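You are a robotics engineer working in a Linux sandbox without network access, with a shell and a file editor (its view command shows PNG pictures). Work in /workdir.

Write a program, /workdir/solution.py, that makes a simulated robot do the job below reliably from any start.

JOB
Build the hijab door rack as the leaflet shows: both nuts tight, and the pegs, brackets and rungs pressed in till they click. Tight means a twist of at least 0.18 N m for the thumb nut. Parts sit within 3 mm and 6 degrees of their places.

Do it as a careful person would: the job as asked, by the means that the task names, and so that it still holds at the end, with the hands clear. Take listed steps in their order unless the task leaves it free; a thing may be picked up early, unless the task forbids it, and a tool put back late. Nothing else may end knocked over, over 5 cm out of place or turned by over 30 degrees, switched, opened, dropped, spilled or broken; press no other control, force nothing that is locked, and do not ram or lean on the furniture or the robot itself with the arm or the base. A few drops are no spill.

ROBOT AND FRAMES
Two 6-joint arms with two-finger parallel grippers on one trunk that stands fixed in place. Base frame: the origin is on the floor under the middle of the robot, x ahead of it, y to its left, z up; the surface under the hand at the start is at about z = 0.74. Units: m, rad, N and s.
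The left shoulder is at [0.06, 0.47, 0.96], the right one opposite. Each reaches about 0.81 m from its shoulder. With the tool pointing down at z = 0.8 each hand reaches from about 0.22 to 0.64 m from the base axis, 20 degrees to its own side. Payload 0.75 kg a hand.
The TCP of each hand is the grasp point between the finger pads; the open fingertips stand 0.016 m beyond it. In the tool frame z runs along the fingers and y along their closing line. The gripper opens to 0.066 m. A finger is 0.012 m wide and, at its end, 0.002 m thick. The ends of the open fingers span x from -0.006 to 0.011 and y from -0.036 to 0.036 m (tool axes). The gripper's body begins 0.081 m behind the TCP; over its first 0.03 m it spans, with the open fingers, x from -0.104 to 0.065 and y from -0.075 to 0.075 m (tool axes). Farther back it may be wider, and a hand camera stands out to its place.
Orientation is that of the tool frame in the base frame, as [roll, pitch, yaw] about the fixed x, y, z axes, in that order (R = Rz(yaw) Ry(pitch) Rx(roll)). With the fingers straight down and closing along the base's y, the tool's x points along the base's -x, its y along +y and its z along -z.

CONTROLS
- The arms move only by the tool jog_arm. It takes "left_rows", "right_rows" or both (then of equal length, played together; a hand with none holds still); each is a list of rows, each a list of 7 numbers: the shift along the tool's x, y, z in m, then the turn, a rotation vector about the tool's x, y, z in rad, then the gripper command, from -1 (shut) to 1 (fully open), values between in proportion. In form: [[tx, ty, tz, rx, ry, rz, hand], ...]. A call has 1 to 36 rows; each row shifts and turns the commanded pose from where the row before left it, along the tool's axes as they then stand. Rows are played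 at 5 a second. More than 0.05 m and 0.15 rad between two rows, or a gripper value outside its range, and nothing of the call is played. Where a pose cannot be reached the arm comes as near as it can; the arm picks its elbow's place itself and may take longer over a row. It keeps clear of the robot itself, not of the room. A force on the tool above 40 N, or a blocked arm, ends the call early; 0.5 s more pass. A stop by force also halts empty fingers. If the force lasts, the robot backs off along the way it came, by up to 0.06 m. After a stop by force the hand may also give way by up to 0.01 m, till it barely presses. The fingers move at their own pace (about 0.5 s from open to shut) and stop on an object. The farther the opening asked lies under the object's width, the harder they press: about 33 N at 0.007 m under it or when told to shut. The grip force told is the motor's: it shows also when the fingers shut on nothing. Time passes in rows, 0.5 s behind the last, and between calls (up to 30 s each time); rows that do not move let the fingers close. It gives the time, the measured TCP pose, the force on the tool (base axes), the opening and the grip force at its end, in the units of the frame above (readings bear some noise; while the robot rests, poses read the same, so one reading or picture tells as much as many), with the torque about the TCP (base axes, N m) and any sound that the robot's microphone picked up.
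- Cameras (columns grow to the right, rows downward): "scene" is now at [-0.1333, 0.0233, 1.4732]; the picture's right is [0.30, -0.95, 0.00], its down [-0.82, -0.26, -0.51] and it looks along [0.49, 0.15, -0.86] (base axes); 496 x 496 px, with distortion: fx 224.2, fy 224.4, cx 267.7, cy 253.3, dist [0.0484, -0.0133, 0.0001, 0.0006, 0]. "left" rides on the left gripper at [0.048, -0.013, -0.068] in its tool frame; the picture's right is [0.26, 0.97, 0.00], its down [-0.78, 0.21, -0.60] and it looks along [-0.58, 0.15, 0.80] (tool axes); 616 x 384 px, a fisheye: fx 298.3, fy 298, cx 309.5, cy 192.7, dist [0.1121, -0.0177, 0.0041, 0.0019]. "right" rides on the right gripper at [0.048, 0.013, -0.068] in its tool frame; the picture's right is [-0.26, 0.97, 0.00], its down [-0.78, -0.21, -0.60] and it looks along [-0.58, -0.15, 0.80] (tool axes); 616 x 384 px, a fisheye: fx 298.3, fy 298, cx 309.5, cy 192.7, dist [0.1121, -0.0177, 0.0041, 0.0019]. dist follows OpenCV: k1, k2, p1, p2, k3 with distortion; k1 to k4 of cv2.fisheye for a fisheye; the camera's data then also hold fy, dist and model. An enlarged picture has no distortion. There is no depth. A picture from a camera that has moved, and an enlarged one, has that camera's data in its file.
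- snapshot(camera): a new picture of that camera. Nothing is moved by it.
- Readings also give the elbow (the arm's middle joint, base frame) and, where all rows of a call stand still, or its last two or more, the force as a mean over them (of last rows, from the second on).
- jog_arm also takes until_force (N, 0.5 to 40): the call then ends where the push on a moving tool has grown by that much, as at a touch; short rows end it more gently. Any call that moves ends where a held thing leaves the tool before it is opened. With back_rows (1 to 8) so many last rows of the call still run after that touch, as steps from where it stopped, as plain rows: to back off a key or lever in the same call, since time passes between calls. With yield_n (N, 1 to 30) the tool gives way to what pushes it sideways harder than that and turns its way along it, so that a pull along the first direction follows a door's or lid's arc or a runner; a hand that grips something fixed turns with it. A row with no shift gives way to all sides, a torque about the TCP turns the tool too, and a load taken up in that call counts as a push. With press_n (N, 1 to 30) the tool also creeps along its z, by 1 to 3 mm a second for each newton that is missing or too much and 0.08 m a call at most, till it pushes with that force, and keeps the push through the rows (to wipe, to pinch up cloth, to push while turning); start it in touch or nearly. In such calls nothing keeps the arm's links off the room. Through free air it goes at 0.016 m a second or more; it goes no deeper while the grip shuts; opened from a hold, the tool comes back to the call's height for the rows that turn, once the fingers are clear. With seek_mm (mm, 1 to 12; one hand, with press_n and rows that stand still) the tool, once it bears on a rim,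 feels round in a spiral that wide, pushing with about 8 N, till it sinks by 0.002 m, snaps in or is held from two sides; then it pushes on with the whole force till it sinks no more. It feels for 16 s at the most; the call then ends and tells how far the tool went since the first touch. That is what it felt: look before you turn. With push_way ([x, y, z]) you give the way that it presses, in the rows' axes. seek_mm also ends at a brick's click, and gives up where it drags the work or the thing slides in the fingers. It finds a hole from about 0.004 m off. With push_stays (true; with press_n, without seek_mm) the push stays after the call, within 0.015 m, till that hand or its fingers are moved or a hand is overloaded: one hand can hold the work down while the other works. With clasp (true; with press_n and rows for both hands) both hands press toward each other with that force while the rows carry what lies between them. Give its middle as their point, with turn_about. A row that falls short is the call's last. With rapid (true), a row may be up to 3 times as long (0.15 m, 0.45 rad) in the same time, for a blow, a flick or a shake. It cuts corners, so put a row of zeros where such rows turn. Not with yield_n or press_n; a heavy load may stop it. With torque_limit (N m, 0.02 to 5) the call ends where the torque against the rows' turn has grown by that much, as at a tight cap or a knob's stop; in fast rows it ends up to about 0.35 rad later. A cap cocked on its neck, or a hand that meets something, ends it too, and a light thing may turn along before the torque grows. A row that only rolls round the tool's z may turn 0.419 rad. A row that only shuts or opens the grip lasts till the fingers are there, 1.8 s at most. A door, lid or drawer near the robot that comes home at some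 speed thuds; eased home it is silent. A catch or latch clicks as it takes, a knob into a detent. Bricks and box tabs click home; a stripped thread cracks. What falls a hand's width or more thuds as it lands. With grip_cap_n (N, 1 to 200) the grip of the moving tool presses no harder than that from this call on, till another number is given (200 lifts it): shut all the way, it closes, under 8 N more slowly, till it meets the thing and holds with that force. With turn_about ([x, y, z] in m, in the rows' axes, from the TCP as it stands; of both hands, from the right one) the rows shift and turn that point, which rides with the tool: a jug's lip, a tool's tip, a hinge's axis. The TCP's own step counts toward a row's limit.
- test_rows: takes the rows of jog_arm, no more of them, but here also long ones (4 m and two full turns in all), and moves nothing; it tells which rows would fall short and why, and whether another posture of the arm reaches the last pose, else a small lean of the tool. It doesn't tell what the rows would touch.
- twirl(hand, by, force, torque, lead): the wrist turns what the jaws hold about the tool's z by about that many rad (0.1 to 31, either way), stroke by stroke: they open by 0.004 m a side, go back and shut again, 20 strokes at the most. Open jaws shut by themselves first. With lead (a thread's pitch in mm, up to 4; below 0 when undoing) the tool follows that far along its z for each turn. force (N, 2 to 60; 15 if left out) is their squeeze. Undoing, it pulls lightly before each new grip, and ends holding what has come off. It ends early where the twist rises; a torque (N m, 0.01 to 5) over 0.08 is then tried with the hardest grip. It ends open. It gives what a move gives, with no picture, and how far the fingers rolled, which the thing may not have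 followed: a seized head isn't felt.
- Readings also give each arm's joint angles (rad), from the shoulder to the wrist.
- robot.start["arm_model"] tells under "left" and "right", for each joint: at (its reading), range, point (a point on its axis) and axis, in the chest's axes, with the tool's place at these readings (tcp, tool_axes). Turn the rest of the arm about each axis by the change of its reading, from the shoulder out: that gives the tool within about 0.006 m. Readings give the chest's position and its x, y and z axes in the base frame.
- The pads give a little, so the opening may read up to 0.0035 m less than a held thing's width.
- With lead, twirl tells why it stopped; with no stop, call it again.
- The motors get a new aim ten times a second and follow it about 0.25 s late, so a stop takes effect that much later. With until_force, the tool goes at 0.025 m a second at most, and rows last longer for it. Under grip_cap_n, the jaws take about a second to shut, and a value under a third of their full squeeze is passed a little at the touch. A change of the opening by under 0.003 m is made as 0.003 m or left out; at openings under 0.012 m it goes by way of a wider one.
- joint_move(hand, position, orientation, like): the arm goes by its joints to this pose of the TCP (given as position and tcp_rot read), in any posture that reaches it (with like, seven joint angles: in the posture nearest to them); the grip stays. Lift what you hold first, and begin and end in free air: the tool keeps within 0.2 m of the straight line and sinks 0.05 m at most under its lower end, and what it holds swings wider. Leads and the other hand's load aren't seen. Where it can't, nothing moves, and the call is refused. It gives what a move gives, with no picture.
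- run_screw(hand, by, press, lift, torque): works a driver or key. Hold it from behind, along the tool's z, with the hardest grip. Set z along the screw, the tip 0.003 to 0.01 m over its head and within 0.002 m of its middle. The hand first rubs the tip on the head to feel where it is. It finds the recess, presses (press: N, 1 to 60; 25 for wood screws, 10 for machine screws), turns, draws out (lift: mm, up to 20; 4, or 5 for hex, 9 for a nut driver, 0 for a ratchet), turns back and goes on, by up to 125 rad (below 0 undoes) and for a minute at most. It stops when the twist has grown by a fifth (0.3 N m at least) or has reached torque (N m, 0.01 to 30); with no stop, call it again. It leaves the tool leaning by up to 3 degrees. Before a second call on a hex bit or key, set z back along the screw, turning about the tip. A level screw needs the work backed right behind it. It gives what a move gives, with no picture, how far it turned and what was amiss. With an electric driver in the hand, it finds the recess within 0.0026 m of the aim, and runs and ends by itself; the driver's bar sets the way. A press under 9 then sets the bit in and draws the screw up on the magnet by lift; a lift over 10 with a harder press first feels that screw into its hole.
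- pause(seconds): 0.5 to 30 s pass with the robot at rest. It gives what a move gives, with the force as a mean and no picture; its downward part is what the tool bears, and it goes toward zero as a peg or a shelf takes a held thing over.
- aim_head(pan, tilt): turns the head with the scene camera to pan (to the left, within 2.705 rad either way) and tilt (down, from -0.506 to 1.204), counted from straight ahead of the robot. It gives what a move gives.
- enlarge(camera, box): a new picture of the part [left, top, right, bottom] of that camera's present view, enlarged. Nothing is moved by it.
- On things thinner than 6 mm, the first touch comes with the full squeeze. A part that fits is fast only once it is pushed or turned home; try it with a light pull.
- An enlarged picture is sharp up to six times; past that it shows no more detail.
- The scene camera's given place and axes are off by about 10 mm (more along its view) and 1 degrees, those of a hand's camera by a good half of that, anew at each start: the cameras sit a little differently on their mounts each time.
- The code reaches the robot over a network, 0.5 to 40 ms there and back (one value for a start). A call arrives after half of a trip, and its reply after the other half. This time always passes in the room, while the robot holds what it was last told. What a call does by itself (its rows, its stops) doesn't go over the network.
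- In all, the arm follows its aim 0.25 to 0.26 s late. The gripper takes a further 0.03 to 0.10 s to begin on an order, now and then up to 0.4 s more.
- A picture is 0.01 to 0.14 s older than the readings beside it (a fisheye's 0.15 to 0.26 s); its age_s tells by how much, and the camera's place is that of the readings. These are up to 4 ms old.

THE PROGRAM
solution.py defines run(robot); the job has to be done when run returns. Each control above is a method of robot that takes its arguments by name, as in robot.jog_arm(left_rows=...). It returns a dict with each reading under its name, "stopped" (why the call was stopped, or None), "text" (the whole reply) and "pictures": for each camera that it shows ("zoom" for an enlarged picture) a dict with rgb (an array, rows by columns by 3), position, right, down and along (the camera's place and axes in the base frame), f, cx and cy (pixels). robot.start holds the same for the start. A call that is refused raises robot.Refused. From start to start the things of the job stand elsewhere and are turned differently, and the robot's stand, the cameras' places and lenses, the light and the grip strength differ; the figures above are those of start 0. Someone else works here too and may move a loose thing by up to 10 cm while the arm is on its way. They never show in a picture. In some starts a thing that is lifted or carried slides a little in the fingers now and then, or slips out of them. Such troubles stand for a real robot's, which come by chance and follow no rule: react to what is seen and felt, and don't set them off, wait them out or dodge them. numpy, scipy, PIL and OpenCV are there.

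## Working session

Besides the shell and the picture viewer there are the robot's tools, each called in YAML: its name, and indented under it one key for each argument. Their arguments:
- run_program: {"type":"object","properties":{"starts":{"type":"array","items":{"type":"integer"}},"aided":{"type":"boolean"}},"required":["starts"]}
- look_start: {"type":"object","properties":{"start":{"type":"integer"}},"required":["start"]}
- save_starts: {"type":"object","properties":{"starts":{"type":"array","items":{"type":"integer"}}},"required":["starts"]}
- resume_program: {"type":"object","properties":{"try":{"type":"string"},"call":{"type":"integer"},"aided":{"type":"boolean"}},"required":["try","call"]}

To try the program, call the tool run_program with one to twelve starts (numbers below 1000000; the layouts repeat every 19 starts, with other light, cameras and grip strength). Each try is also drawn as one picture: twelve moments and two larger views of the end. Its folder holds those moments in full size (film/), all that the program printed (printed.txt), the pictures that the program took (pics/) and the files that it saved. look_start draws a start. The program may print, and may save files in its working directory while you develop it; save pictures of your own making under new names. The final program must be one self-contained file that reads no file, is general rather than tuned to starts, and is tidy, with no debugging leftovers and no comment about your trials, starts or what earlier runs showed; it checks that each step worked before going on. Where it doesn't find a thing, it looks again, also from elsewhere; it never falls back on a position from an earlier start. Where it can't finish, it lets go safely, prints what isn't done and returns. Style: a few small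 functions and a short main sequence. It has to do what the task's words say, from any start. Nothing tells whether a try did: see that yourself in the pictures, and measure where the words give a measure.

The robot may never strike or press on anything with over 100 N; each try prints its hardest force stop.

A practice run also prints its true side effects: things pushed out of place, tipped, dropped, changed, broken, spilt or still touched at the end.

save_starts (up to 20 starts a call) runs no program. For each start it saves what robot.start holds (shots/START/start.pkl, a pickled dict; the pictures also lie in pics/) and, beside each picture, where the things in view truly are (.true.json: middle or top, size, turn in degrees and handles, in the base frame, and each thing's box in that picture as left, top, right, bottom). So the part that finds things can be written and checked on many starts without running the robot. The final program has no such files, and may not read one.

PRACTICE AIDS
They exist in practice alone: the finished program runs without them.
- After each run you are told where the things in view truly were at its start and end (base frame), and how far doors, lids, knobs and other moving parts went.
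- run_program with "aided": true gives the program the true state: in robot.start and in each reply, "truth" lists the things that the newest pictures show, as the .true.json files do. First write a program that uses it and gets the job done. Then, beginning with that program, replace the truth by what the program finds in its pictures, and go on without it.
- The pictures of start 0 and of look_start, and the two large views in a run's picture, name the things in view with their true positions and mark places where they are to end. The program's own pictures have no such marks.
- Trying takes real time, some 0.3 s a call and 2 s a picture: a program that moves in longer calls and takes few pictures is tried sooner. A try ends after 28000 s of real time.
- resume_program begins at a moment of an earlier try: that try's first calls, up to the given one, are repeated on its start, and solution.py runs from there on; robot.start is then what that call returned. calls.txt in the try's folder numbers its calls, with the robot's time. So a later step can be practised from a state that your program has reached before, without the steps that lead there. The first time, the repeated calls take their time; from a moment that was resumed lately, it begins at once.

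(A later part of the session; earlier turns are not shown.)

run_program:
  starts: [18,35,6]

```text
start 18: the program ran to its end; ended at 220 s after 157 calls; force stops 0; side effects: none; picture: runs/049_start18/film.png
truly, at the start (base frame, m): rack frame middle [0.427, 0.226, 0.755], turned -82.0 degrees; hanging plate middle [0.525, 0.58, 0.755], turned -101.0 degrees; hanging plate middle [0.621, 0.56, 0.755], turned -101.0 degrees; rung bracket middle [0.293, -0.174, 0.761], turned -110.0 degrees; rung bracket middle [0.503, -0.19, 0.761], turned -116.0 degrees; rung bracket middle [0.35, -0.156, 0.761], turned -122.0 degrees; rung bracket middle [0.474, -0.15, 0.761], turned -95.0 degrees; rung bracket middle [0.667, -0.04, 0.761], turned -67.0 degrees; rung bracket middle [0.672, -0.164, 0.761], turned -88.0 degrees; rung middle [0.445, -0.002, 0.759], turned 5.0 degrees; rung middle [0.449, -0.05, 0.759], turned 5.0 degrees; rung middle [0.453, -0.098, 0.759], turned 5.0 degrees; scarf peg middle [0.352, 0.453, 0.773], turned 91.0 degrees; scarf peg middle [0.406, 0.454, 0.773], turned 91.0 degrees; scarf peg middle [0.46, 0.455, 0.773], turned 91.0 degrees; scarf peg middle [0.514, 0.456, 0.773], turned 91.0 degrees
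truly, at the end (base frame, m): rack frame middle [0.384, 0.239, 0.755], turned -89.0 degrees; hanging plate middle [0.525, 0.58, 0.755], turned -101.0 degrees; hanging plate middle [0.621, 0.56, 0.755], turned -101.0 degrees; rung bracket middle [0.293, -0.174, 0.761], turned -110.0 degrees; rung bracket middle [0.503, -0.19, 0.761], turned -116.0 degrees; rung bracket middle [0.35, -0.156, 0.761], turned -122.0 degrees; rung bracket middle [0.474, -0.15, 0.761], turned -95.0 degrees; rung bracket middle [0.302, 0.199, 0.761], turned -32.0 degrees; rung bracket middle [0.371, 0.138, 0.761], turned -45.0 degrees; rung middle [0.445, -0.002, 0.759], turned 5.0 degrees; rung middle [0.449, -0.05, 0.759], turned 5.0 degrees; rung middle [0.453, -0.098, 0.759], turned 5.0 degrees; scarf peg middle [0.352, 0.453, 0.773], turned 91.0 degrees; scarf peg middle [0.406, 0.454, 0.773], turned 91.0 degrees; scarf peg middle [0.46, 0.455, 0.773], turned 91.0 degrees; scarf peg middle [0.514, 0.456, 0.773], turned 91.0 degrees

start 35: the program ran to its end; ended at 191 s after 144 calls; force stops 0; side effects: none; picture: runs/049_start35/film.png
truly, at the start (base frame, m): rack frame middle [0.519, 0.223, 0.755], turned -92.0 degrees; hanging plate middle [0.477, 0.545, 0.755], turned -80.0 degrees; hanging plate middle [0.573, 0.562, 0.755], turned -80.0 degrees; rung bracket middle [0.338, -0.19, 0.761], turned -127.0 degrees; rung bracket middle [0.427, -0.183, 0.761], turned -92.0 degrees; rung bracket middle [0.442, -0.144, 0.761], turned -80.0 degrees; rung bracket middle [0.502, -0.167, 0.761], turned -104.0 degrees; rung bracket middle [0.664, -0.073, 0.761], turned -94.0 degrees; rung bracket middle [0.559, -0.192, 0.761], turned -94.0 degrees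; rung middle [0.464, -0.001, 0.759], turned -2.0 degrees; rung middle [0.462, -0.049, 0.759], turned -2.0 degrees; rung middle [0.461, -0.097, 0.759], turned -2.0 degrees; scarf peg middle [0.355, 0.449, 0.773], turned 90.0 degrees; scarf peg middle [0.409, 0.449, 0.773], turned 90.0 degrees; scarf peg middle [0.463, 0.449, 0.773], turned 90.0 degrees; scarf peg middle [0.517, 0.449, 0.773], turned 90.0 degrees
truly, at the end (base frame, m): rack frame middle [0.394, 0.239, 0.755], turned -89.0 degrees; hanging plate middle [0.477, 0.545, 0.755], turned -80.0 degrees; hanging plate middle [0.573, 0.562, 0.755], turned -80.0 degrees; rung bracket middle [0.338, -0.19, 0.761], turned -127.0 degrees; rung bracket middle [0.427, -0.183, 0.761], turned -92.0 degrees; rung bracket middle [0.442, -0.144, 0.761], turned -80.0 degrees; rung bracket middle [0.502, -0.167, 0.761], turned -104.0 degrees; rung bracket middle [0.382, 0.171, 0.761], turned -45.0 degrees; rung bracket middle [0.559, -0.192, 0.761], turned -94.0 degrees; rung middle [0.464, -0.001, 0.759], turned -2.0 degrees; rung middle [0.462, -0.049, 0.759], turned -2.0 degrees; rung middle [0.461, -0.097, 0.759], turned -2.0 degrees; scarf peg middle [0.355, 0.449, 0.773], turned 90.0 degrees; scarf peg middle [0.409, 0.449, 0.773], turned 90.0 degrees; scarf peg middle [0.463, 0.449, 0.773], turned 90.0 degrees; scarf peg middle [0.517, 0.449, 0.773], turned 90.0 degrees

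start 6: the program ran to its end; ended at 248 s after 174 calls; force stops 0; side effects: none; picture: runs/049_start6/film.png
truly, at the start (base frame, m): rack frame middle [0.464, 0.217, 0.755], turned -96.0 degrees; hanging plate middle [0.489, 0.575, 0.755], turned -94.0 degrees; hanging plate middle [0.587, 0.568, 0.755], turned -94.0 degrees; rung bracket middle [0.33, -0.185, 0.761], turned -101.0 degrees; rung bracket middle [0.377, -0.187, 0.761], turned -83.0 degrees; rung bracket middle [0.422, -0.176, 0.761], turned -104.0 degrees; rung bracket middle [0.499, -0.15, 0.761], turned -73.0 degrees; rung bracket middle [0.663, -0.085, 0.761], turned -87.0 degrees; rung bracket middle [0.621, -0.193, 0.761], turned -55.0 degrees; rung middle [0.438, -0.006, 0.759], turned 3.0 degrees; rung middle [0.44, -0.054, 0.759], turned 3.0 degrees; rung middle [0.442, -0.102, 0.759], turned 3.0 degrees; scarf peg middle [0.368, 0.442, 0.773], turned 93.0 degrees; scarf peg middle [0.422, 0.445, 0.773], turned 93.0 degrees; scarf peg middle [0.476, 0.448, 0.773], turned 93.0 degrees; scarf peg middle [0.53, 0.451, 0.773], turned 93.0 degrees
truly, at the end (base frame, m): rack frame middle [0.38, 0.231, 0.755], turned -89.0 degrees; hanging plate middle [0.489, 0.575, 0.755], turned -94.0 degrees; hanging plate middle [0.587, 0.568, 0.755], turned -94.0 degrees; rung bracket middle [0.33, -0.185, 0.761], turned -101.0 degrees; rung bracket middle [0.377, -0.187, 0.761], turned -83.0 degrees; rung bracket middle [0.422, -0.176, 0.761], turned -104.0 degrees; rung bracket middle [0.297, 0.16, 0.761], turned 33.0 degrees; rung bracket middle [0.332, 0.193, 0.761], turned -43.0 degrees; rung bracket middle [0.368, 0.162, 0.761], turned 80.0 degrees; rung middle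 [0.438, -0.006, 0.759], turned 3.0 degrees; rung middle [0.44, -0.054, 0.759], turned 3.0 degrees; rung middle [0.442, -0.102, 0.759], turned 3.0 degrees; scarf peg middle [0.368, 0.442, 0.773], turned 93.0 degrees; scarf peg middle [0.422, 0.445, 0.773], turned 93.0 degrees; scarf peg middle [0.476, 0.448, 0.773], turned 93.0 degrees; scarf peg middle [0.53, 0.451, 0.773], turned 93.0 degrees
```

```bash
cd /workdir && for s in 18 35 6; do echo == $s; grep -E "frame moved|STAGE|gripped|held|put down|TROUBLE|noted|>>" runs/049_start$s/notes.txt | cut -c1-130; done
```

```text
== 18
[52] frame moved [384.86 244.13] [18.2   8.02  0.    0.    0.    8.29]
[74] frame moved [384.86 244.13] [3.8  2.21 0.   0.   0.   1.13]
[99] STAGE right 8.29 [ 0.68 -0.16  0.74] [0.37 0.14 0.74] [-1.  0.] 30.00 46.00
[110] gripped 14.80 16.00 [-0.65  0.26 -0.01 -0.11 -0.06  0.65]
[114] held bracket 0.78 [ 0.54 -0.03 -0.35 -0.07 -0.82 -0.02]
[121] put down [ 0.13 -0.59  0.91  0.62  0.02 -0.03]
[123] noted [373.58 139.42 740.     0.     0.   -45.03]
[123] TROUBLE the hand cannot get at the bracket
[133] STAGE right 11.06 [ 0.67 -0.04  0.74] [0.3  0.2  0.74] [-0.87 -0.5 ] 31.36 46.00
[143] gripped 15.50 17.36 [-0.76 -1.01  0.05  0.15 -0.17 -0.5 ]
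[147] held bracket 0.56 [-0.96 -3.24 -0.67  3.07  0.3  -1.4 ]
[154] put down [ 1.38  1.42  1.12  1.34 -2.69 -1.56]
[156] noted [303.87 199.26 740.     0.     0.   -31.56]
== 35
[52] frame moved [383.93 243.31] [11.91 92.63  0.    0.    0.   -1.44]
[75] frame moved [383.93 243.31] [-0.9   3.11  0.    0.    0.    0.71]
[100] STAGE right 8.32 [ 0.66 -0.07  0.74] [0.37 0.17 0.74] [-0.87 -0.5 ] 31.36 46.00
[110] gripped 15.60 17.36 [-0.28 -0.11  0.05  0.35 -0.22 -0.69]
[114] held bracket 0.68 [ 0.36 -4.34 -1.13  0.35 -1.35 -0.38]
[122] put down [0.5  1.87 0.69 1.58 0.1  0.05]
[124] noted [374.27 174.65 740.     0.     0.   -44.96]
[124] TROUBLE the hand cannot get at the bracket
[134] TROUBLE the hand cannot get at the bracket
== 6
[53] frame moved [377.86 221.91] [15.65 50.62  0.    0.    0.   -7.13]
[72] frame moved [377.86 221.91] [0.38 1.11 0.   0.   0.   0.04]
[97] STAGE right 8.21 [ 0.66 -0.1   0.74] [0.33 0.18 0.74] [-0.97 -0.26] 31.27 46.00
[107] gripped 15.70 17.27 [-1.51 -0.59  0.63 -0.01 -0.31 -0.46]
[111] held bracket 0.68 [-0.36 -2.29  0.02 -0.38 -0.49 -0.62]
[118] put down [ 0.    1.42  0.94  0.75 -0.22  0.75]
[120] noted [329.79 182.37 740.     0.     0.   -44.26]
[120] STAGE right 9.87 [ 0.61 -0.21  0.74] [0.36 0.15 0.74] [-0.31  0.95] 43.67 46.00
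[135] gripped 25.00 29.67 [ 0.53 -1.1  -0.24  0.28  0.66  0.58]
[139] held bracket 0.58 [ -3.38  -0.91   2.59 -11.75   0.85 -13.65]
[145] put down [ 1.36 -0.62  1.69 -2.14 -0.21 17.9 ]
[147] noted [364.62 152.55 740.     0.     0.    77.92]
[147] STAGE right 8.75 [ 0.49 -0.16  0.74] [0.29 0.15 0.74] [-0.87  0.5 ] 31.36 46.00
[158] gripped 15.70 17.36 [ 0.38 -0.58  1.26 -0.17  0.22  0.37]
[163] held bracket 0.59 [-0.05  4.63 -0.02 -0.99 -0.12 -1.71]
[171] put down [ 0.68 -1.09  0.64 -0.37 -0.63  1.98]
[173] noted [294.93 150.86 740.     0.     0.    31.98]
```

```bash
cd /workdir && wc -l src/*.py && cat build.py && cat src/a_core.py
```

```text
  332 src/a_core.py
  175 src/b_parts.py
  293 src/c_arm.py
  138 src/d_find.py
   43 src/e_plan.py
  715 src/f_job.py
 1696 total
"""python3 build.py [final | exp.py ...]"""
import sys,glob,re
a=sys.argv[1:]
s=''.join(open(f).read() for f in sorted(glob.glob('/workdir/src/*.py')))
if a==['final']:
    s=''.join(l for l in s.splitlines(True) if not l.rstrip().endswith('# DEV'))
else:
    s+=''.join('\n\n'+open(f).read() for f in a)+open('/workdir/dev/harness.py').read()
compile(s,'solution.py','exec')
open('/workdir/solution.py','w').write(s)
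from collections import namedtuple
from contextlib import suppress
from functools import lru_cache
from operator import itemgetter

import cv2
import numpy as np
from scipy.optimize import least_squares
from scipy.spatial import ConvexHull, cKDTree
from scipy.spatial.transform import Rotation

MM, DEG = 0.001, np.pi / 180
MATCH = itemgetter(1)


# ---------------------------------------------------------------- poses

def pose(position=(0, 0, 0), turn=(0, 0, 0)):
    """A 4 x 4 pose from a position and a rotation vector or matrix."""
    T = np.eye(4)
    T[:3, :3] = turn if np.ndim(turn) == 2 else cv2.Rodrigues(np.array(turn, float))[0]
    T[:3, 3] = position
    return T


def shift(x=0.0, y=0.0, z=0.0):
    return pose((x, y, z))


def spin(angle):
    return pose(turn=(0, 0, angle))


def pitch(angle):
    return pose(turn=(0, angle, 0))


def roll(angle):
    return pose(turn=(angle, 0, 0))


def up(T, height):
    return shift(z=height) @ T


def inv(T):
    return pose(-T[:3, :3].T @ T[:3, 3], T[:3, :3].T)


def apply(T, points):
    return np.asarray(points) @ T[:3, :3].T + T[:3, 3]


def apart(points, A, B):
    """How far at most these points lie at pose A from where they lie at pose B."""
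    return np.linalg.norm(apply(A, points) - apply(B, points), axis=1).max()


def rotvec(R):
    return Rotation.from_matrix(R).as_rotvec()


def twist(T):
    return np.r_[T[:3, 3], rotvec(T[:3, :3])]


def nudge(T, step):
    return T @ pose(step[:3], step[3:])


def heading(T):
    return np.arctan2(T[1, 0], T[0, 0])


def unit(v):
    return v / (np.linalg.norm(v, axis=-1, keepdims=True) + 1e-12)


def grid(xs, ys, z=0.0):
    return np.stack(np.meshgrid(xs, ys, [z], indexing='ij'), -1).reshape(-1, 3)


def wrap(angle, period=2 * np.pi):
    return (angle + period / 2) % period - period / 2


# ---------------------------------------------------------------- shapes

class Shape:
    """Edges (two ends and the normals of the two faces) and the convex solids that hide things."""

    def __init__(self, edges, solids):
        self.edges, self.solids = edges, solids

    def __add__(self, other):
        return Shape(np.concatenate([self.edges, other.edges]), self.solids + other.solids)

    def at(self, T):
        edges = self.edges @ T[:3, :3].T
        edges[:, :2] += T[:3, 3]
        return Shape(edges, [solid.at(T) for solid in self.solids])

    def dots(self, spacing=5 * MM):
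        """Points spread along all edges."""
        lines = [np.linspace(a, b, int(np.linalg.norm(b - a) / spacing) + 2) for a, b in self.edges[:, :2]]
        return np.unique(np.concatenate(lines).round(3), axis=0)

    def outline(self, eye):
        """Which edges show from the eye: silhouettes, and creases that face it."""
        a, b, n1, n2 = self.edges.transpose(1, 0, 2)
        sight = eye - (a + b) / 2
        front1, front2 = (sight * n1).sum(1) > 0, (sight * n2).sum(1) > 0
        return (front1 != front2) | (front1 & ((n1 * n2).sum(1) < 0.85))


class Solid:
    def __init__(self, corners, planes=None):
        self.corners = np.asarray(corners, float)
        if planes is None:
            planes = ConvexHull(self.corners).equations
            planes = planes[np.unique(planes.round(5), axis=0, return_index=True)[1]]
        self.planes = planes
        self.middle = self.corners.mean(0)
        self.radius = np.linalg.norm(self.corners - self.middle, axis=1).max()

    def at(self, T):
        return Solid(apply(T, self.corners), self.planes @ inv(T))

    def depth(self, points):
        """How far the points lie outside (roughly; below zero inside)."""
        return (points @ self.planes[:, :3].T + self.planes[:, 3]).max(1)

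    def hides(self, eye, points, margin):
        rays = points - eye
        along = np.clip(rays @ (self.middle - eye) / (rays * rays).sum(1), 0, 1)
        near = np.linalg.norm(eye + along[:, None] * rays - self.middle, axis=1) < self.radius + 2 * abs(margin)
        if near.any():
            slope = rays[near] @ self.planes[:, :3].T + 1e-12
            t = (margin - self.planes[:, :3] @ eye - self.planes[:, 3]) / slope
            near[near] = np.where(slope < 0, t, 0).max(1).clip(0) < np.where(slope > 0, t, 1).min(1).clip(None, 1)
        return near


def loft(rings, hole=False):
    """The body through stacked rings of points (counter-clockwise), or such a hole."""
    a = np.array(rings, float)
    b = np.roll(a, -1, 1)
    sides = unit(np.cross(b[1:] - a[:-1], a[1:] - b[:-1])) * (-1 if hole else 1)
    cap = np.broadcast_to(unit(np.cross(a[0], b[0]).sum(0)), (1, *a[0].shape))
    faces = np.concatenate([-cap, sides, cap])
    around = np.stack([a, b, faces[:-1], faces[1:]], 2)
    upright = np.stack([a[:-1], a[1:], np.roll(sides, 1, 1), sides], 2)
    if hole:
        return Shape(around[-1], [])
    edges = np.concatenate([around, upright]).reshape(-1, 4, 3)
    return Shape(edges, [Solid(np.concatenate(a[k:k + 2])) for k in range(len(a) - 1)])


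def ring(outline, z):
    return np.c_[outline, np.full(len(outline), z)] * MM


def arc(x, y, radius, start=0, end=360, n=24):
    angles = np.linspace(start, end, n, endpoint=end - start < 360) * DEG
    return np.c_[x + radius * np.cos(angles), y + radius * np.sin(angles)]


def lathe(profile, x=0, y=0, n=24, hole=False):
    return loft([ring(arc(x, y, r, n=n), z) for r, z in profile], hole)


def block(x, y, levels):
    """A body of stacked rectangles, each given as half length, half width and height (mm)."""
    return loft([ring([(x - a, y - b), (x + a, y - b), (x + a, y + b), (x - a, y + b)], z) for a, b, z in levels])


def union(shapes):
    return sum(shapes[1:], shapes[0])


# ---------------------------------------------------------------- pictures

def disc(size):
    return cv2.getStructuringElement(cv2.MORPH_ELLIPSE, (size, size))


class View:
    """A picture with its lens and the camera's pose."""

    def __init__(self, picture, camera=None):
        self.rgb = np.asarray(picture['rgb'])
        self.image = cv2.GaussianBlur(self.rgb.astype(np.float32), (0, 0), 0.6)
        self.focal = np.array([picture['f'], picture.get('fy', picture['f'])])
        self.middle = np.array([picture['cx'], picture['cy']])
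        self.dist = np.array(picture.get('dist', np.zeros(4)))
        self.fisheye = picture.get('model') == 'fisheye'
        axes = Rotation.from_matrix(np.array([picture[k] for k in ('right', 'down', 'along')]).T)
        self.told = pose(picture['position'], axes.as_matrix())
        self.camera = self.told if camera is None else camera
        self.blinds, self.fields = [], {}
        self.picture = picture  # DEV

    def pixels(self, points):
        p = (points - self.camera[:3, 3]) @ self.camera[:3, :3]
        r = np.hypot(p[..., 0], p[..., 1]) + 1e-12
        t = np.arctan2(r, p[..., 2]) if self.fisheye else r / np.maximum(p[..., 2], 1e-6)
        k = self.dist if self.fisheye else (*self.dist[:2], 0, 0)
        t2 = np.minimum(t * t, 3)
        bent = t * (1 + t2 * (k[0] + t2 * (k[1] + t2 * (k[2] + t2 * k[3]))))
        return self.middle + self.focal * p[..., :2] * (bent / r)[..., None]

    def inside(self, uv, border=4):
        return ((uv > border) & (uv < np.array(self.rgb.shape[1::-1]) - 1 - border)).all(-1)

    def samples(self, shape, T, spacing=3.0):
        """Points and directions (in the shape's axes) along those of its edges that show."""
        eye = apply(inv(T), self.camera[:3, 3])
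        index = np.flatnonzero(shape.outline(eye))
        a, b = shape.edges[index, 0], shape.edges[index, 1]
        nearest = a + (b - a) * np.clip(((eye - a) * (b - a)).sum(1) / ((b - a) ** 2).sum(1), 0.25, 0.75)[:, None]
        sight = nearest - eye
        length = np.linalg.norm(np.cross(b - a, sight), axis=1) / (sight ** 2).sum(1) * self.focal[0]
        ends = np.cumsum(np.minimum(length, 600))
        marks = np.arange(spacing / 2, ends.max(initial=0), spacing)
        i = np.searchsorted(ends, marks)
        part = ((ends[i] - marks) / np.minimum(length[i], 600))[:, None]
        points = b[i] + (a[i] - b[i]) * part
        keep = self.inside(self.pixels(apply(T, points)))
        for solid in shape.solids:
            keep[keep] = ~solid.hides(eye, points[keep], -0.1 * MM)
        for solid, margin in self.blinds:
            keep[keep] = ~solid.hides(self.camera[:3, 3], apply(T, points[keep]), margin)
        return points[keep], unit(b - a)[i][keep]

    def normals(self, points, directions):
        uv = self.pixels(points)
        along = unit(self.pixels(points + directions * 1e-5) - uv)
        return uv, along[:, ::-1] * [1, -1]

    def steps(self, uv, normals, reach):
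        """Offsets and strengths of the steps in colour across each edge point."""
        offsets = np.arange(-reach - 1, reach + 1.01, 0.5)
        line = (uv[:, None] + offsets[:, None] * normals[:, None]).astype(np.float32)
        side = (normals[:, None, ::-1] * [1, -1]).astype(np.float32)
        profile = sum(cv2.remap(self.image, line + k * side, None, cv2.INTER_LINEAR,
                                borderMode=cv2.BORDER_REPLICATE) for k in (-1, 0, 1)) / 3
        slope = np.linalg.norm(profile[:, 2:] - profile[:, :-2], axis=2)
        left, mid, right = slope[:, :-2], slope[:, 1:-1], slope[:, 2:]
        peak = (mid >= left) & (mid > right)
        fine = 0.25 * (left - right) / np.minimum(left - 2 * mid + right, -1e-9)
        faint = 0.05 * (profile[:, 2:-2].mean(2) + 25)
        return offsets[2:-2] + np.where(peak, fine, 0), np.where(peak, mid ** 2 / (mid ** 2 + faint ** 2), 0)

    def field(self, slack):
        """For 12 directions, how strong an edge across that direction is within slack pixels."""
        if slack not in self.fields:
            gx, gy = (cv2.Sobel(np.log(self.image + 25), -1, *d, scale=1 / 8) for d in ((1, 0), (0, 1)))
            xx, xy, yy = (cv2.GaussianBlur((a * b).sum(2), (0, 0), 1.0) for a, b in ((gx, gx), (gx, gy), (gy, gy)))
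            power = np.hypot(xx - yy, 2 * xy)
            way, strength = np.arctan2(2 * xy, xx - yy), power / (power + 0.04 ** 2)
            maps = [strength * np.exp(4 * (np.cos(way - k * np.pi / 6) - 1)).astype(np.float32) for k in range(12)]
            self.fields[slack] = np.array([cv2.GaussianBlur(cv2.dilate(m, disc(2 * slack - 1)), (0, 0), slack / 2) for m in maps])
        return self.fields[slack]

    def lookup(self, maps, poses, points, layer=0, beyond=0.0):
        """The mean of a map over the points, for each of these poses of them."""
        if len(poses) > 2000:
            return np.concatenate([self.lookup(maps, half, points, layer, beyond) for half in np.array_split(poses, 2)])
        uv = self.pixels(points @ poses[:, :3, :3].transpose(0, 2, 1) + poses[:, None, :3, 3])
        seen = self.inside(uv, 1)
        u, v = (np.round(uv) * seen[..., None]).astype(int).transpose(2, 0, 1)
        return np.where(seen, maps[layer, v, u], beyond).mean(1)

    def rate(self, shape, poses, slack, count=120):
        """How well the shape's edges lie on the picture's at each of these poses, all near the first."""
        points, directions = self.samples(shape, poses[0], 2.0)
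        if len(points) < 8:
            return np.zeros(len(poses))
        pick = np.linspace(0, len(points) - 1, min(count, len(points))).astype(int)
        _, normals = self.normals(apply(poses[0], points[pick]), directions[pick] @ poses[0, :3, :3].T)
        way = np.round(np.arctan2(normals[:, 1], normals[:, 0]) * 12 / np.pi).astype(int) % 12
        return self.lookup(self.field(slack), poses, points[pick], way, 0.2)


def scatter(spread, count):
    """Small moves, spread at random as widely as given; the first is no move."""
    steps = np.random.default_rng(0).normal(size=(count, 6)) * spread
    steps[0] = 0
    moves = np.tile(np.eye(4), (count, 1, 1))
    moves[:, :3, :3], moves[:, :3, 3] = Rotation.from_rotvec(steps[:, 3:]).as_matrix(), steps[:, :3]
    return moves


def fit(views, shape, T, spread, reaches=(6, 3, 1.5, 0.8), spacing=3.0, guess=None):
    """Slide the shape's edges onto those of the pictures, from T or a guess, and within about spread of T.

    Gives the pose, the share of the edges that found a match, and their number.
    """
    start, T, prior = T, T if guess is None else guess, np.diag(1 / np.square(spread))
    for reach in reaches:
        rows = []
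        for view in views:
            points, directions = view.samples(shape, T, spacing)
            if len(points):
                uv, normals = view.normals(apply(T, points), directions @ T[:3, :3].T)
                moved = [view.pixels(apply(nudge(T, e), points)) - uv for e in np.eye(6) * 1e-6]
                jacobian = np.stack([(m * normals).sum(1) for m in moved], 1) / 1e-6
                rows.append((jacobian, *view.steps(uv, normals, np.ceil(2 * reach + 1))))
        if not rows:
            return start, 0.0, 0
        J, offsets, strengths = (np.concatenate(part) for part in zip(*rows))
        step, drift = np.zeros(6), twist(inv(start) @ T)
        for _ in range(6):
            miss = offsets - (J @ step)[:, None]
            pull = strengths * np.exp(-0.5 * (miss / reach) ** 2)
            weight = pull.sum(1) / (pull.sum(1) + 0.25) / (2 * reach) ** 2
            residual = (pull * miss).sum(1) / (pull.sum(1) + 1e-9)
            step += np.linalg.solve(J.T * weight @ J + prior, J.T @ (weight * residual) - prior @ (drift + step))
        T = nudge(T, step)
    match = (strengths * np.exp(-0.5 * (offsets - (J @ step)[:, None]) ** 2)).max(1)
    return T, float(match.mean()), len(match)


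def locate(view, shape, T, pivot, spread, count=3000, tries=5):
    """The shape's pose and match, from many guesses round T; spread (mm, degrees) counts in the axes of pivot."""
    shape, spread = shape.at(inv(pivot) @ T), np.multiply(spread, np.repeat([MM, DEG], 3))
    guesses = pivot @ scatter(spread, count)
    guesses = guesses[np.argsort(-view.rate(shape, guesses, 7))[:tries]]
    fits = [fit([view], shape, pivot, spread, (7, 3.5, 1.5, 0.8), guess=guess) for guess in [pivot, *guesses]]
    S, match, seen = max(fits, key=lambda found: found[1] * min(found[2], 40))
    tries in (1, 2) and count < 900 or note('  locate', match, seen, mm(inv(pivot) @ S))  # DEV
    return S @ inv(pivot) @ T, match * min(seen / 40, 1)
```

```bash
cd /workdir && cat src/b_parts.py
```

```text
# ---------------------------------------------------------------- the kit and the gripper (sizes in mm)

TABLE = 0.74
BAR = 14
STUDS = [(-150, 118), (150, 118)]
HOLES = [(x, 105) for x in range(-100, 101, 50)]
ROWS = (35, -30, -95)
TABS = [(x, y) for x in (-150, 150) for y in ROWS]
SOCKETS = [shift(k * 54 * MM, 0, 14 * MM) for k in range(-2, 3)]
OPEN, SLACK = 66 * MM, 14 * MM
TIP = np.array([3.4, 0, 15.8]) * MM


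def frame_shape():
    def bar(x, y, a, b, top, seam):
        body = block(x, y, [(a, b, 0.5), (a, b, top)])
        return Shape(body.edges[~seam(body.edges[:, :2].mean(1) / MM)], body.solids)
    return union([block(0, 110, [(164, 25, 0.5), (164, 25, BAR)]),
                  bar(0, -127.4, 137, 7.5, 13.8, lambda middle: abs(middle[:, 0]) > 100)]
                 + [bar(x, -25, 13, 110, 13.6, lambda middle: middle[:, 1] > 60) for x in (-150, 150)]
                 + [lathe([(5, 0), (5, BAR)], x, y, hole=True) for x, y in HOLES]
                 + [lathe([(3, BAR), (3, 28.5), (2.1, 30)], x, y) for x, y in STUDS]
                 + [lathe([(2.5, BAR), (2.5, 17.4), (1.6, 19)], x, y - 17) for x, y in STUDS]
                 + [block(x, y, [(3.8, 6.8, BAR), (3.8, 6.8, 20), (2.3, 5.3, 22)]) for x, y in TABS])


def plate_shape():
    outline = np.r_[arc(9, -30, 3, -90, 0, 5), arc(3, 24, 9, 0, 90, 7),
                    arc(-3, 24, 9, 90, 180, 7), arc(-9, -30, 3, 180, 270, 5)]
    holes = [lathe([(r, 0), (r, 4)], 0, y, hole=True) for y, r in ((-26, 2.9), (-9, 3.5), (20, 7.2))]
    return union([loft([ring(outline, 0), ring(outline, 4)])] + holes)


def bracket_shape():
    outline = np.r_[[(-13, 0), (13, 0), (13, 42), (9, 42), (6.2, 37.8)], arc(0, 32.3, 6.2, 0, -180, 9),
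                    [(-6.2, 37.8), (-9, 42), (-13, 42)]]
    body = loft([ring(outline, -8), ring(outline, 8)]).at(pose(turn=[[0, 0, 1], [1, 0, 0], [0, 1, 0]]))
    blocks = [block(0, y, [(8, b, 0), (8, b, z)]) for y, b, z in ((0, 13, 26.1), (-9.6, 3.4, 37.8), (9.6, 3.4, 37.8))]
    return Shape(body.edges, union(blocks).solids)


def rung_shape():
    end = [(6, 158), (9, 163.5), (9, 168.4), (6, 172)]
    return lathe([(r, -z) for r, z in end[::-1]] + end).at(pitch(np.pi / 2))


def rod_shape():
    """A rung without its knobs, which a camera that looks along it cannot place."""
    rung = rung_shape()
    return Shape(rung.edges[np.abs(rung.edges[:, 1, 0] - rung.edges[:, 0, 0]) > 0.1], rung.solids)


@lru_cache(64)
def finger_shape(gap):
    """Both fingers, in the tool's axes."""
    edges, solids = [], []
    for side in (-1, 1):
        def point(x, z, out=0.0):
            return np.array([x - 0.6 - 0.0035 * z, side * (gap / 2 / MM + out + (16 - z) * 0.1024 + x * 0.016), z]) * MM
        lines = [((9, 15.8), (-0.9, 15.8)), ((9, 15.8), (18.56, -35)), ((-0.9, 15.8), (-20.77, -40)),
                 ((2.65, -1.93), (9.89, -40)), ((2.65, -1.93), (-10.98, -40)), ((9, 15.8, 1.52), (17.6, -29.92, 17.91))]
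        edges += [[point(*a), point(*b), (1, 0, 0), (-1, 0, 0)] for a, b in lines]
        tip = [point(x, 15.7, out) for x in (9, -0.87) for out in (0, 1.4)]
        knee = [point(x, -32, out) for x in (18.1, -17.9) for out in (0, 19)]
        root = [point(x, z, out) for x, z in ((29, -42), (31, -80), (-26, -55), (-26, -80)) for out in (0, 30)]
        solids += [Solid(tip + knee), Solid(knee + root)]
    return Shape(np.array(edges, float), solids)


def nut_shape():
    return union([lathe([(8, 0), (8, 3)]), lathe([(14.25, 3), (14.25, 12)], n=12), lathe([(3.15, 0), (3.15, 12)], hole=True)])


def peg_shape():
    return lathe([(9, 0), (9, 2.5), (5.4, 8.3), (5.4, 32), (10.5, 36.8), (10.5, 45.8), (7, 50)]) + lathe([(4, -11), (4.7, -10), (4.7, 0)])


DOWN = pose(turn=np.diag([-1.0, 1.0, -1.0]))
BODY = union([block(0, 0, [(38, 75, -200), (38, 75, -81)]), block(-19.5, 0, [(84.5, 28, -200), (84.5, 28, -81)]),
              block(52, 0, [(14, 27, -85), (14, 27, -60)])])
HAND = np.concatenate([solid.corners for solid in BODY.solids + finger_shape(OPEN).solids])


def holds(points, yaws, leans, depth, across=3.4):
    """Tool poses that take a part at these points of it, so deep between the fingers (mm, degrees)."""
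    return [shift(*np.multiply(point, MM)) @ spin(yaw * DEG) @ pitch(-lean * DEG) @ DOWN @ shift(-across * MM, 0, -depth * MM)
            for point in points for yaw in yaws for lean in leans]


def end_holds(height, leans):
    """Tool poses that take a fallen part by its foot and its top, whose middle is at this height (mm, degrees)."""
    return [shift(z=height * MM) @ roll(np.pi / 2) @ grip for grip in holds([(0, 0, 0)], (0, 180), leans, 11)]


def turned(poses, step):
    return np.array([spin(angle * DEG) @ T for T in poses for angle in range(0, 360, step)])


def lying(turn, height):
    return shift(z=TABLE + height * MM) @ turn


class Kind:
    """A kind of part.

    tint: its colour against the table's.  rests: how it lies as laid out, and how it may after a fall.
    turns: what leaves it alike.  grips, thumbs: tool poses that hold it, and that press it in.
    lead: the point that enters first.  touch, loose: its height over its seat at the first touch, and once let go.
    close: the shape that a hand's camera goes by, if not the whole.
    """

    def __init__(self, name, shape, tint, rests, turns, grips=(), thumbs=(), lead=(0, 0, 0), touch=0, loose=0, close=None):
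        self.name, self.shape, self.tint, self.rests, self.turns = name, shape, tint, rests, np.array(turns)
        self.lead, self.touch, self.loose, self.close = np.multiply(lead, MM), touch * MM, loose * MM, close or shape
        self.dots, self.hull = shape.dots(), Solid(np.concatenate([solid.corners for solid in shape.solids]))
        self.core = self.hull.middle + 0.55 * (self.dots[::len(self.dots) // 16] - self.hull.middle)
        self.grips = [(grip, self.width(grip) + SLACK) for grip in grips]
        self.thumbs = [(thumb, 0.0) for thumb in thumbs]
        self.on_table = [rest for rest in rests if apply(rest, self.dots)[:, 2].min() < TABLE + MM]
        self.anyhow = self.on_table + [up(rest, BAR * MM) for rest in self.on_table] + [
            rest for rest in rests if apply(rest, self.dots)[:, 2].min() >= TABLE + MM]

    def width(self, grip):
        inside = apply(inv(grip), self.dots)
        return np.ptp(inside[(np.abs(inside[:, 0] - TIP[0]) < 10 * MM) & (inside[:, 2] < TIP[2]), 1])

    def middle(self, T):
        return apply(T, self.hull.middle)

    def centred(self, T, spot):
        """The pose T, slid along the table till the part's middle is over the spot."""
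        return shift(*(spot - self.middle(T))[:2]) @ T

    def headings(self, rests, step):
        """These ways to lie, each turned every way that makes a difference, in steps of so many degrees."""
        alike = (self.turns[:, 2, 2] > 0).sum()
        return [spin(angle * DEG) @ rest for rest in rests
                for angle in range(0, 360 // alike if abs(rest[2, 2]) > 0.99 else 360, step)]


FRAME = frame_shape()
FRAME_DOTS = grid(np.arange(-0.162, 0.164, 0.004), np.arange(-0.132, 0.135, 0.004), 0.009)
FRAME_DOTS = np.r_[FRAME.dots(), FRAME_DOTS[np.min([bar.depth(FRAME_DOTS) for bar in FRAME.solids], 0) < 0]]
UPRIGHT, HALF, ROUND = np.eye(4), turned([np.eye(4)], 180), turned([np.eye(4)], 30)
PLATE = Kind('plate', plate_shape(), (-0.17, -0.25), [lying(UPRIGHT, 13), lying(UPRIGHT, 0)],
             [UPRIGHT, shift(z=4 * MM) @ pitch(np.pi)], holds([(0, -7, 2)], (90, -90), (0, 10, 20, 30), 12.5),
             lead=(0, -9, 0), touch=16, loose=1.5)
NUT = Kind('nut', nut_shape(), (0.1, 0.83),
           [lying(UPRIGHT, 0), lying(roll(np.pi / 2) @ spin(15 * DEG), 13.8), lying(roll(np.pi), 12)],
           ROUND, holds([(0, 0, 7.5)], (15,), (*range(-40, 41, 10), -55, 55, -70, 70), 12.5)
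           + holds([(0, 0, 6)], (15,), (-145, 145), 12.5), touch=12, loose=5.6)
PEG = Kind('peg', peg_shape(), (0.03, 0.1), [lying(UPRIGHT, 14), lying(roll(87.7 * DEG), 9)],
           ROUND, holds([(0, 0, 41)], (0,), (0, 10, 20, 30, 40, 50, 55, 60, -50, -55, -60, 75, 105, 125), 11)
           + holds([(0, 0, 20)], (0,), (90, -90), 11) + end_holds(19.5, (0, 15)),
           holds([(0, 0, 50)], (0,), (0, 10, 20), 15.8), lead=(0, 0, -11), touch=11, loose=6)
BRACKET = Kind('bracket', bracket_shape(), (-0.12, -0.17),
               [lying(UPRIGHT, 0), lying(pitch(np.pi / 2), 8), lying(roll(np.pi / 2), 13)], HALF,
               holds([(0, 0, 28)], (0,), range(-55, 56, 5), 11) + holds([(0, 0, 20)], (90,), range(-55, 56, 5), 11)
               + holds([(0, 0, 36)], (0,), (40, 45, 50), 12) + holds([(0, -10, 36)], (70, 90, 110), (35, 40, 45, 48, 51), 12)
               + holds([(0, 0, 16)], (0, 90), (70, 90, 110, 130, -70, -90, -110), 11) + end_holds(21, range(0, 180, 18)),
               holds([(0, 0, 26.5)], (0,), range(0, 31, 5), 15.8), touch=8, loose=2)
FAR_BRACKET = Kind('bracket', BRACKET.shape, BRACKET.tint, BRACKET.rests, HALF,
                   holds([(-4, 0, 38)], (-18, 0, 18), (46, 49, 52), 13)
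                   + holds([(0, -10, 38)], range(60, 121, 15), (46, 49, 52), 14))
RUNG = Kind('rung', rung_shape(), (0.31, 0.13), [lying(UPRIGHT, z) for z in (19, 9, 46.3)], HALF,
            holds([(x, 0, 0) for x in (0, -30, -60, -120)], (0,), range(0, 46, 5), 12),
            holds([(0, 0, 6)], (90,), (0, 10), 15.8), touch=12, close=rod_shape())
STRIP_BASE = block(0, 0, [(130, 18, 0.5), (130, 18, 14)])
STRIP = Kind('strip of pegs', union([STRIP_BASE] + [PEG.shape.at(T) for T in SOCKETS]), PEG.tint, [lying(UPRIGHT, 0)], HALF)
STEPS = [(kind, shift(*np.multiply(place, MM))) for kind, places in (
    (PLATE, [(x, y + 9, BAR) for x, y in STUDS]), (NUT, [(x, y, BAR + 4) for x, y in STUDS]),
    (PEG, [(x, y, BAR) for x, y in HOLES[::-1]]), (BRACKET, [(x, y, BAR) for x, y in TABS]),
    (RUNG, [(0, y, BAR + 32.3) for y in ROWS])) for place in places]
```

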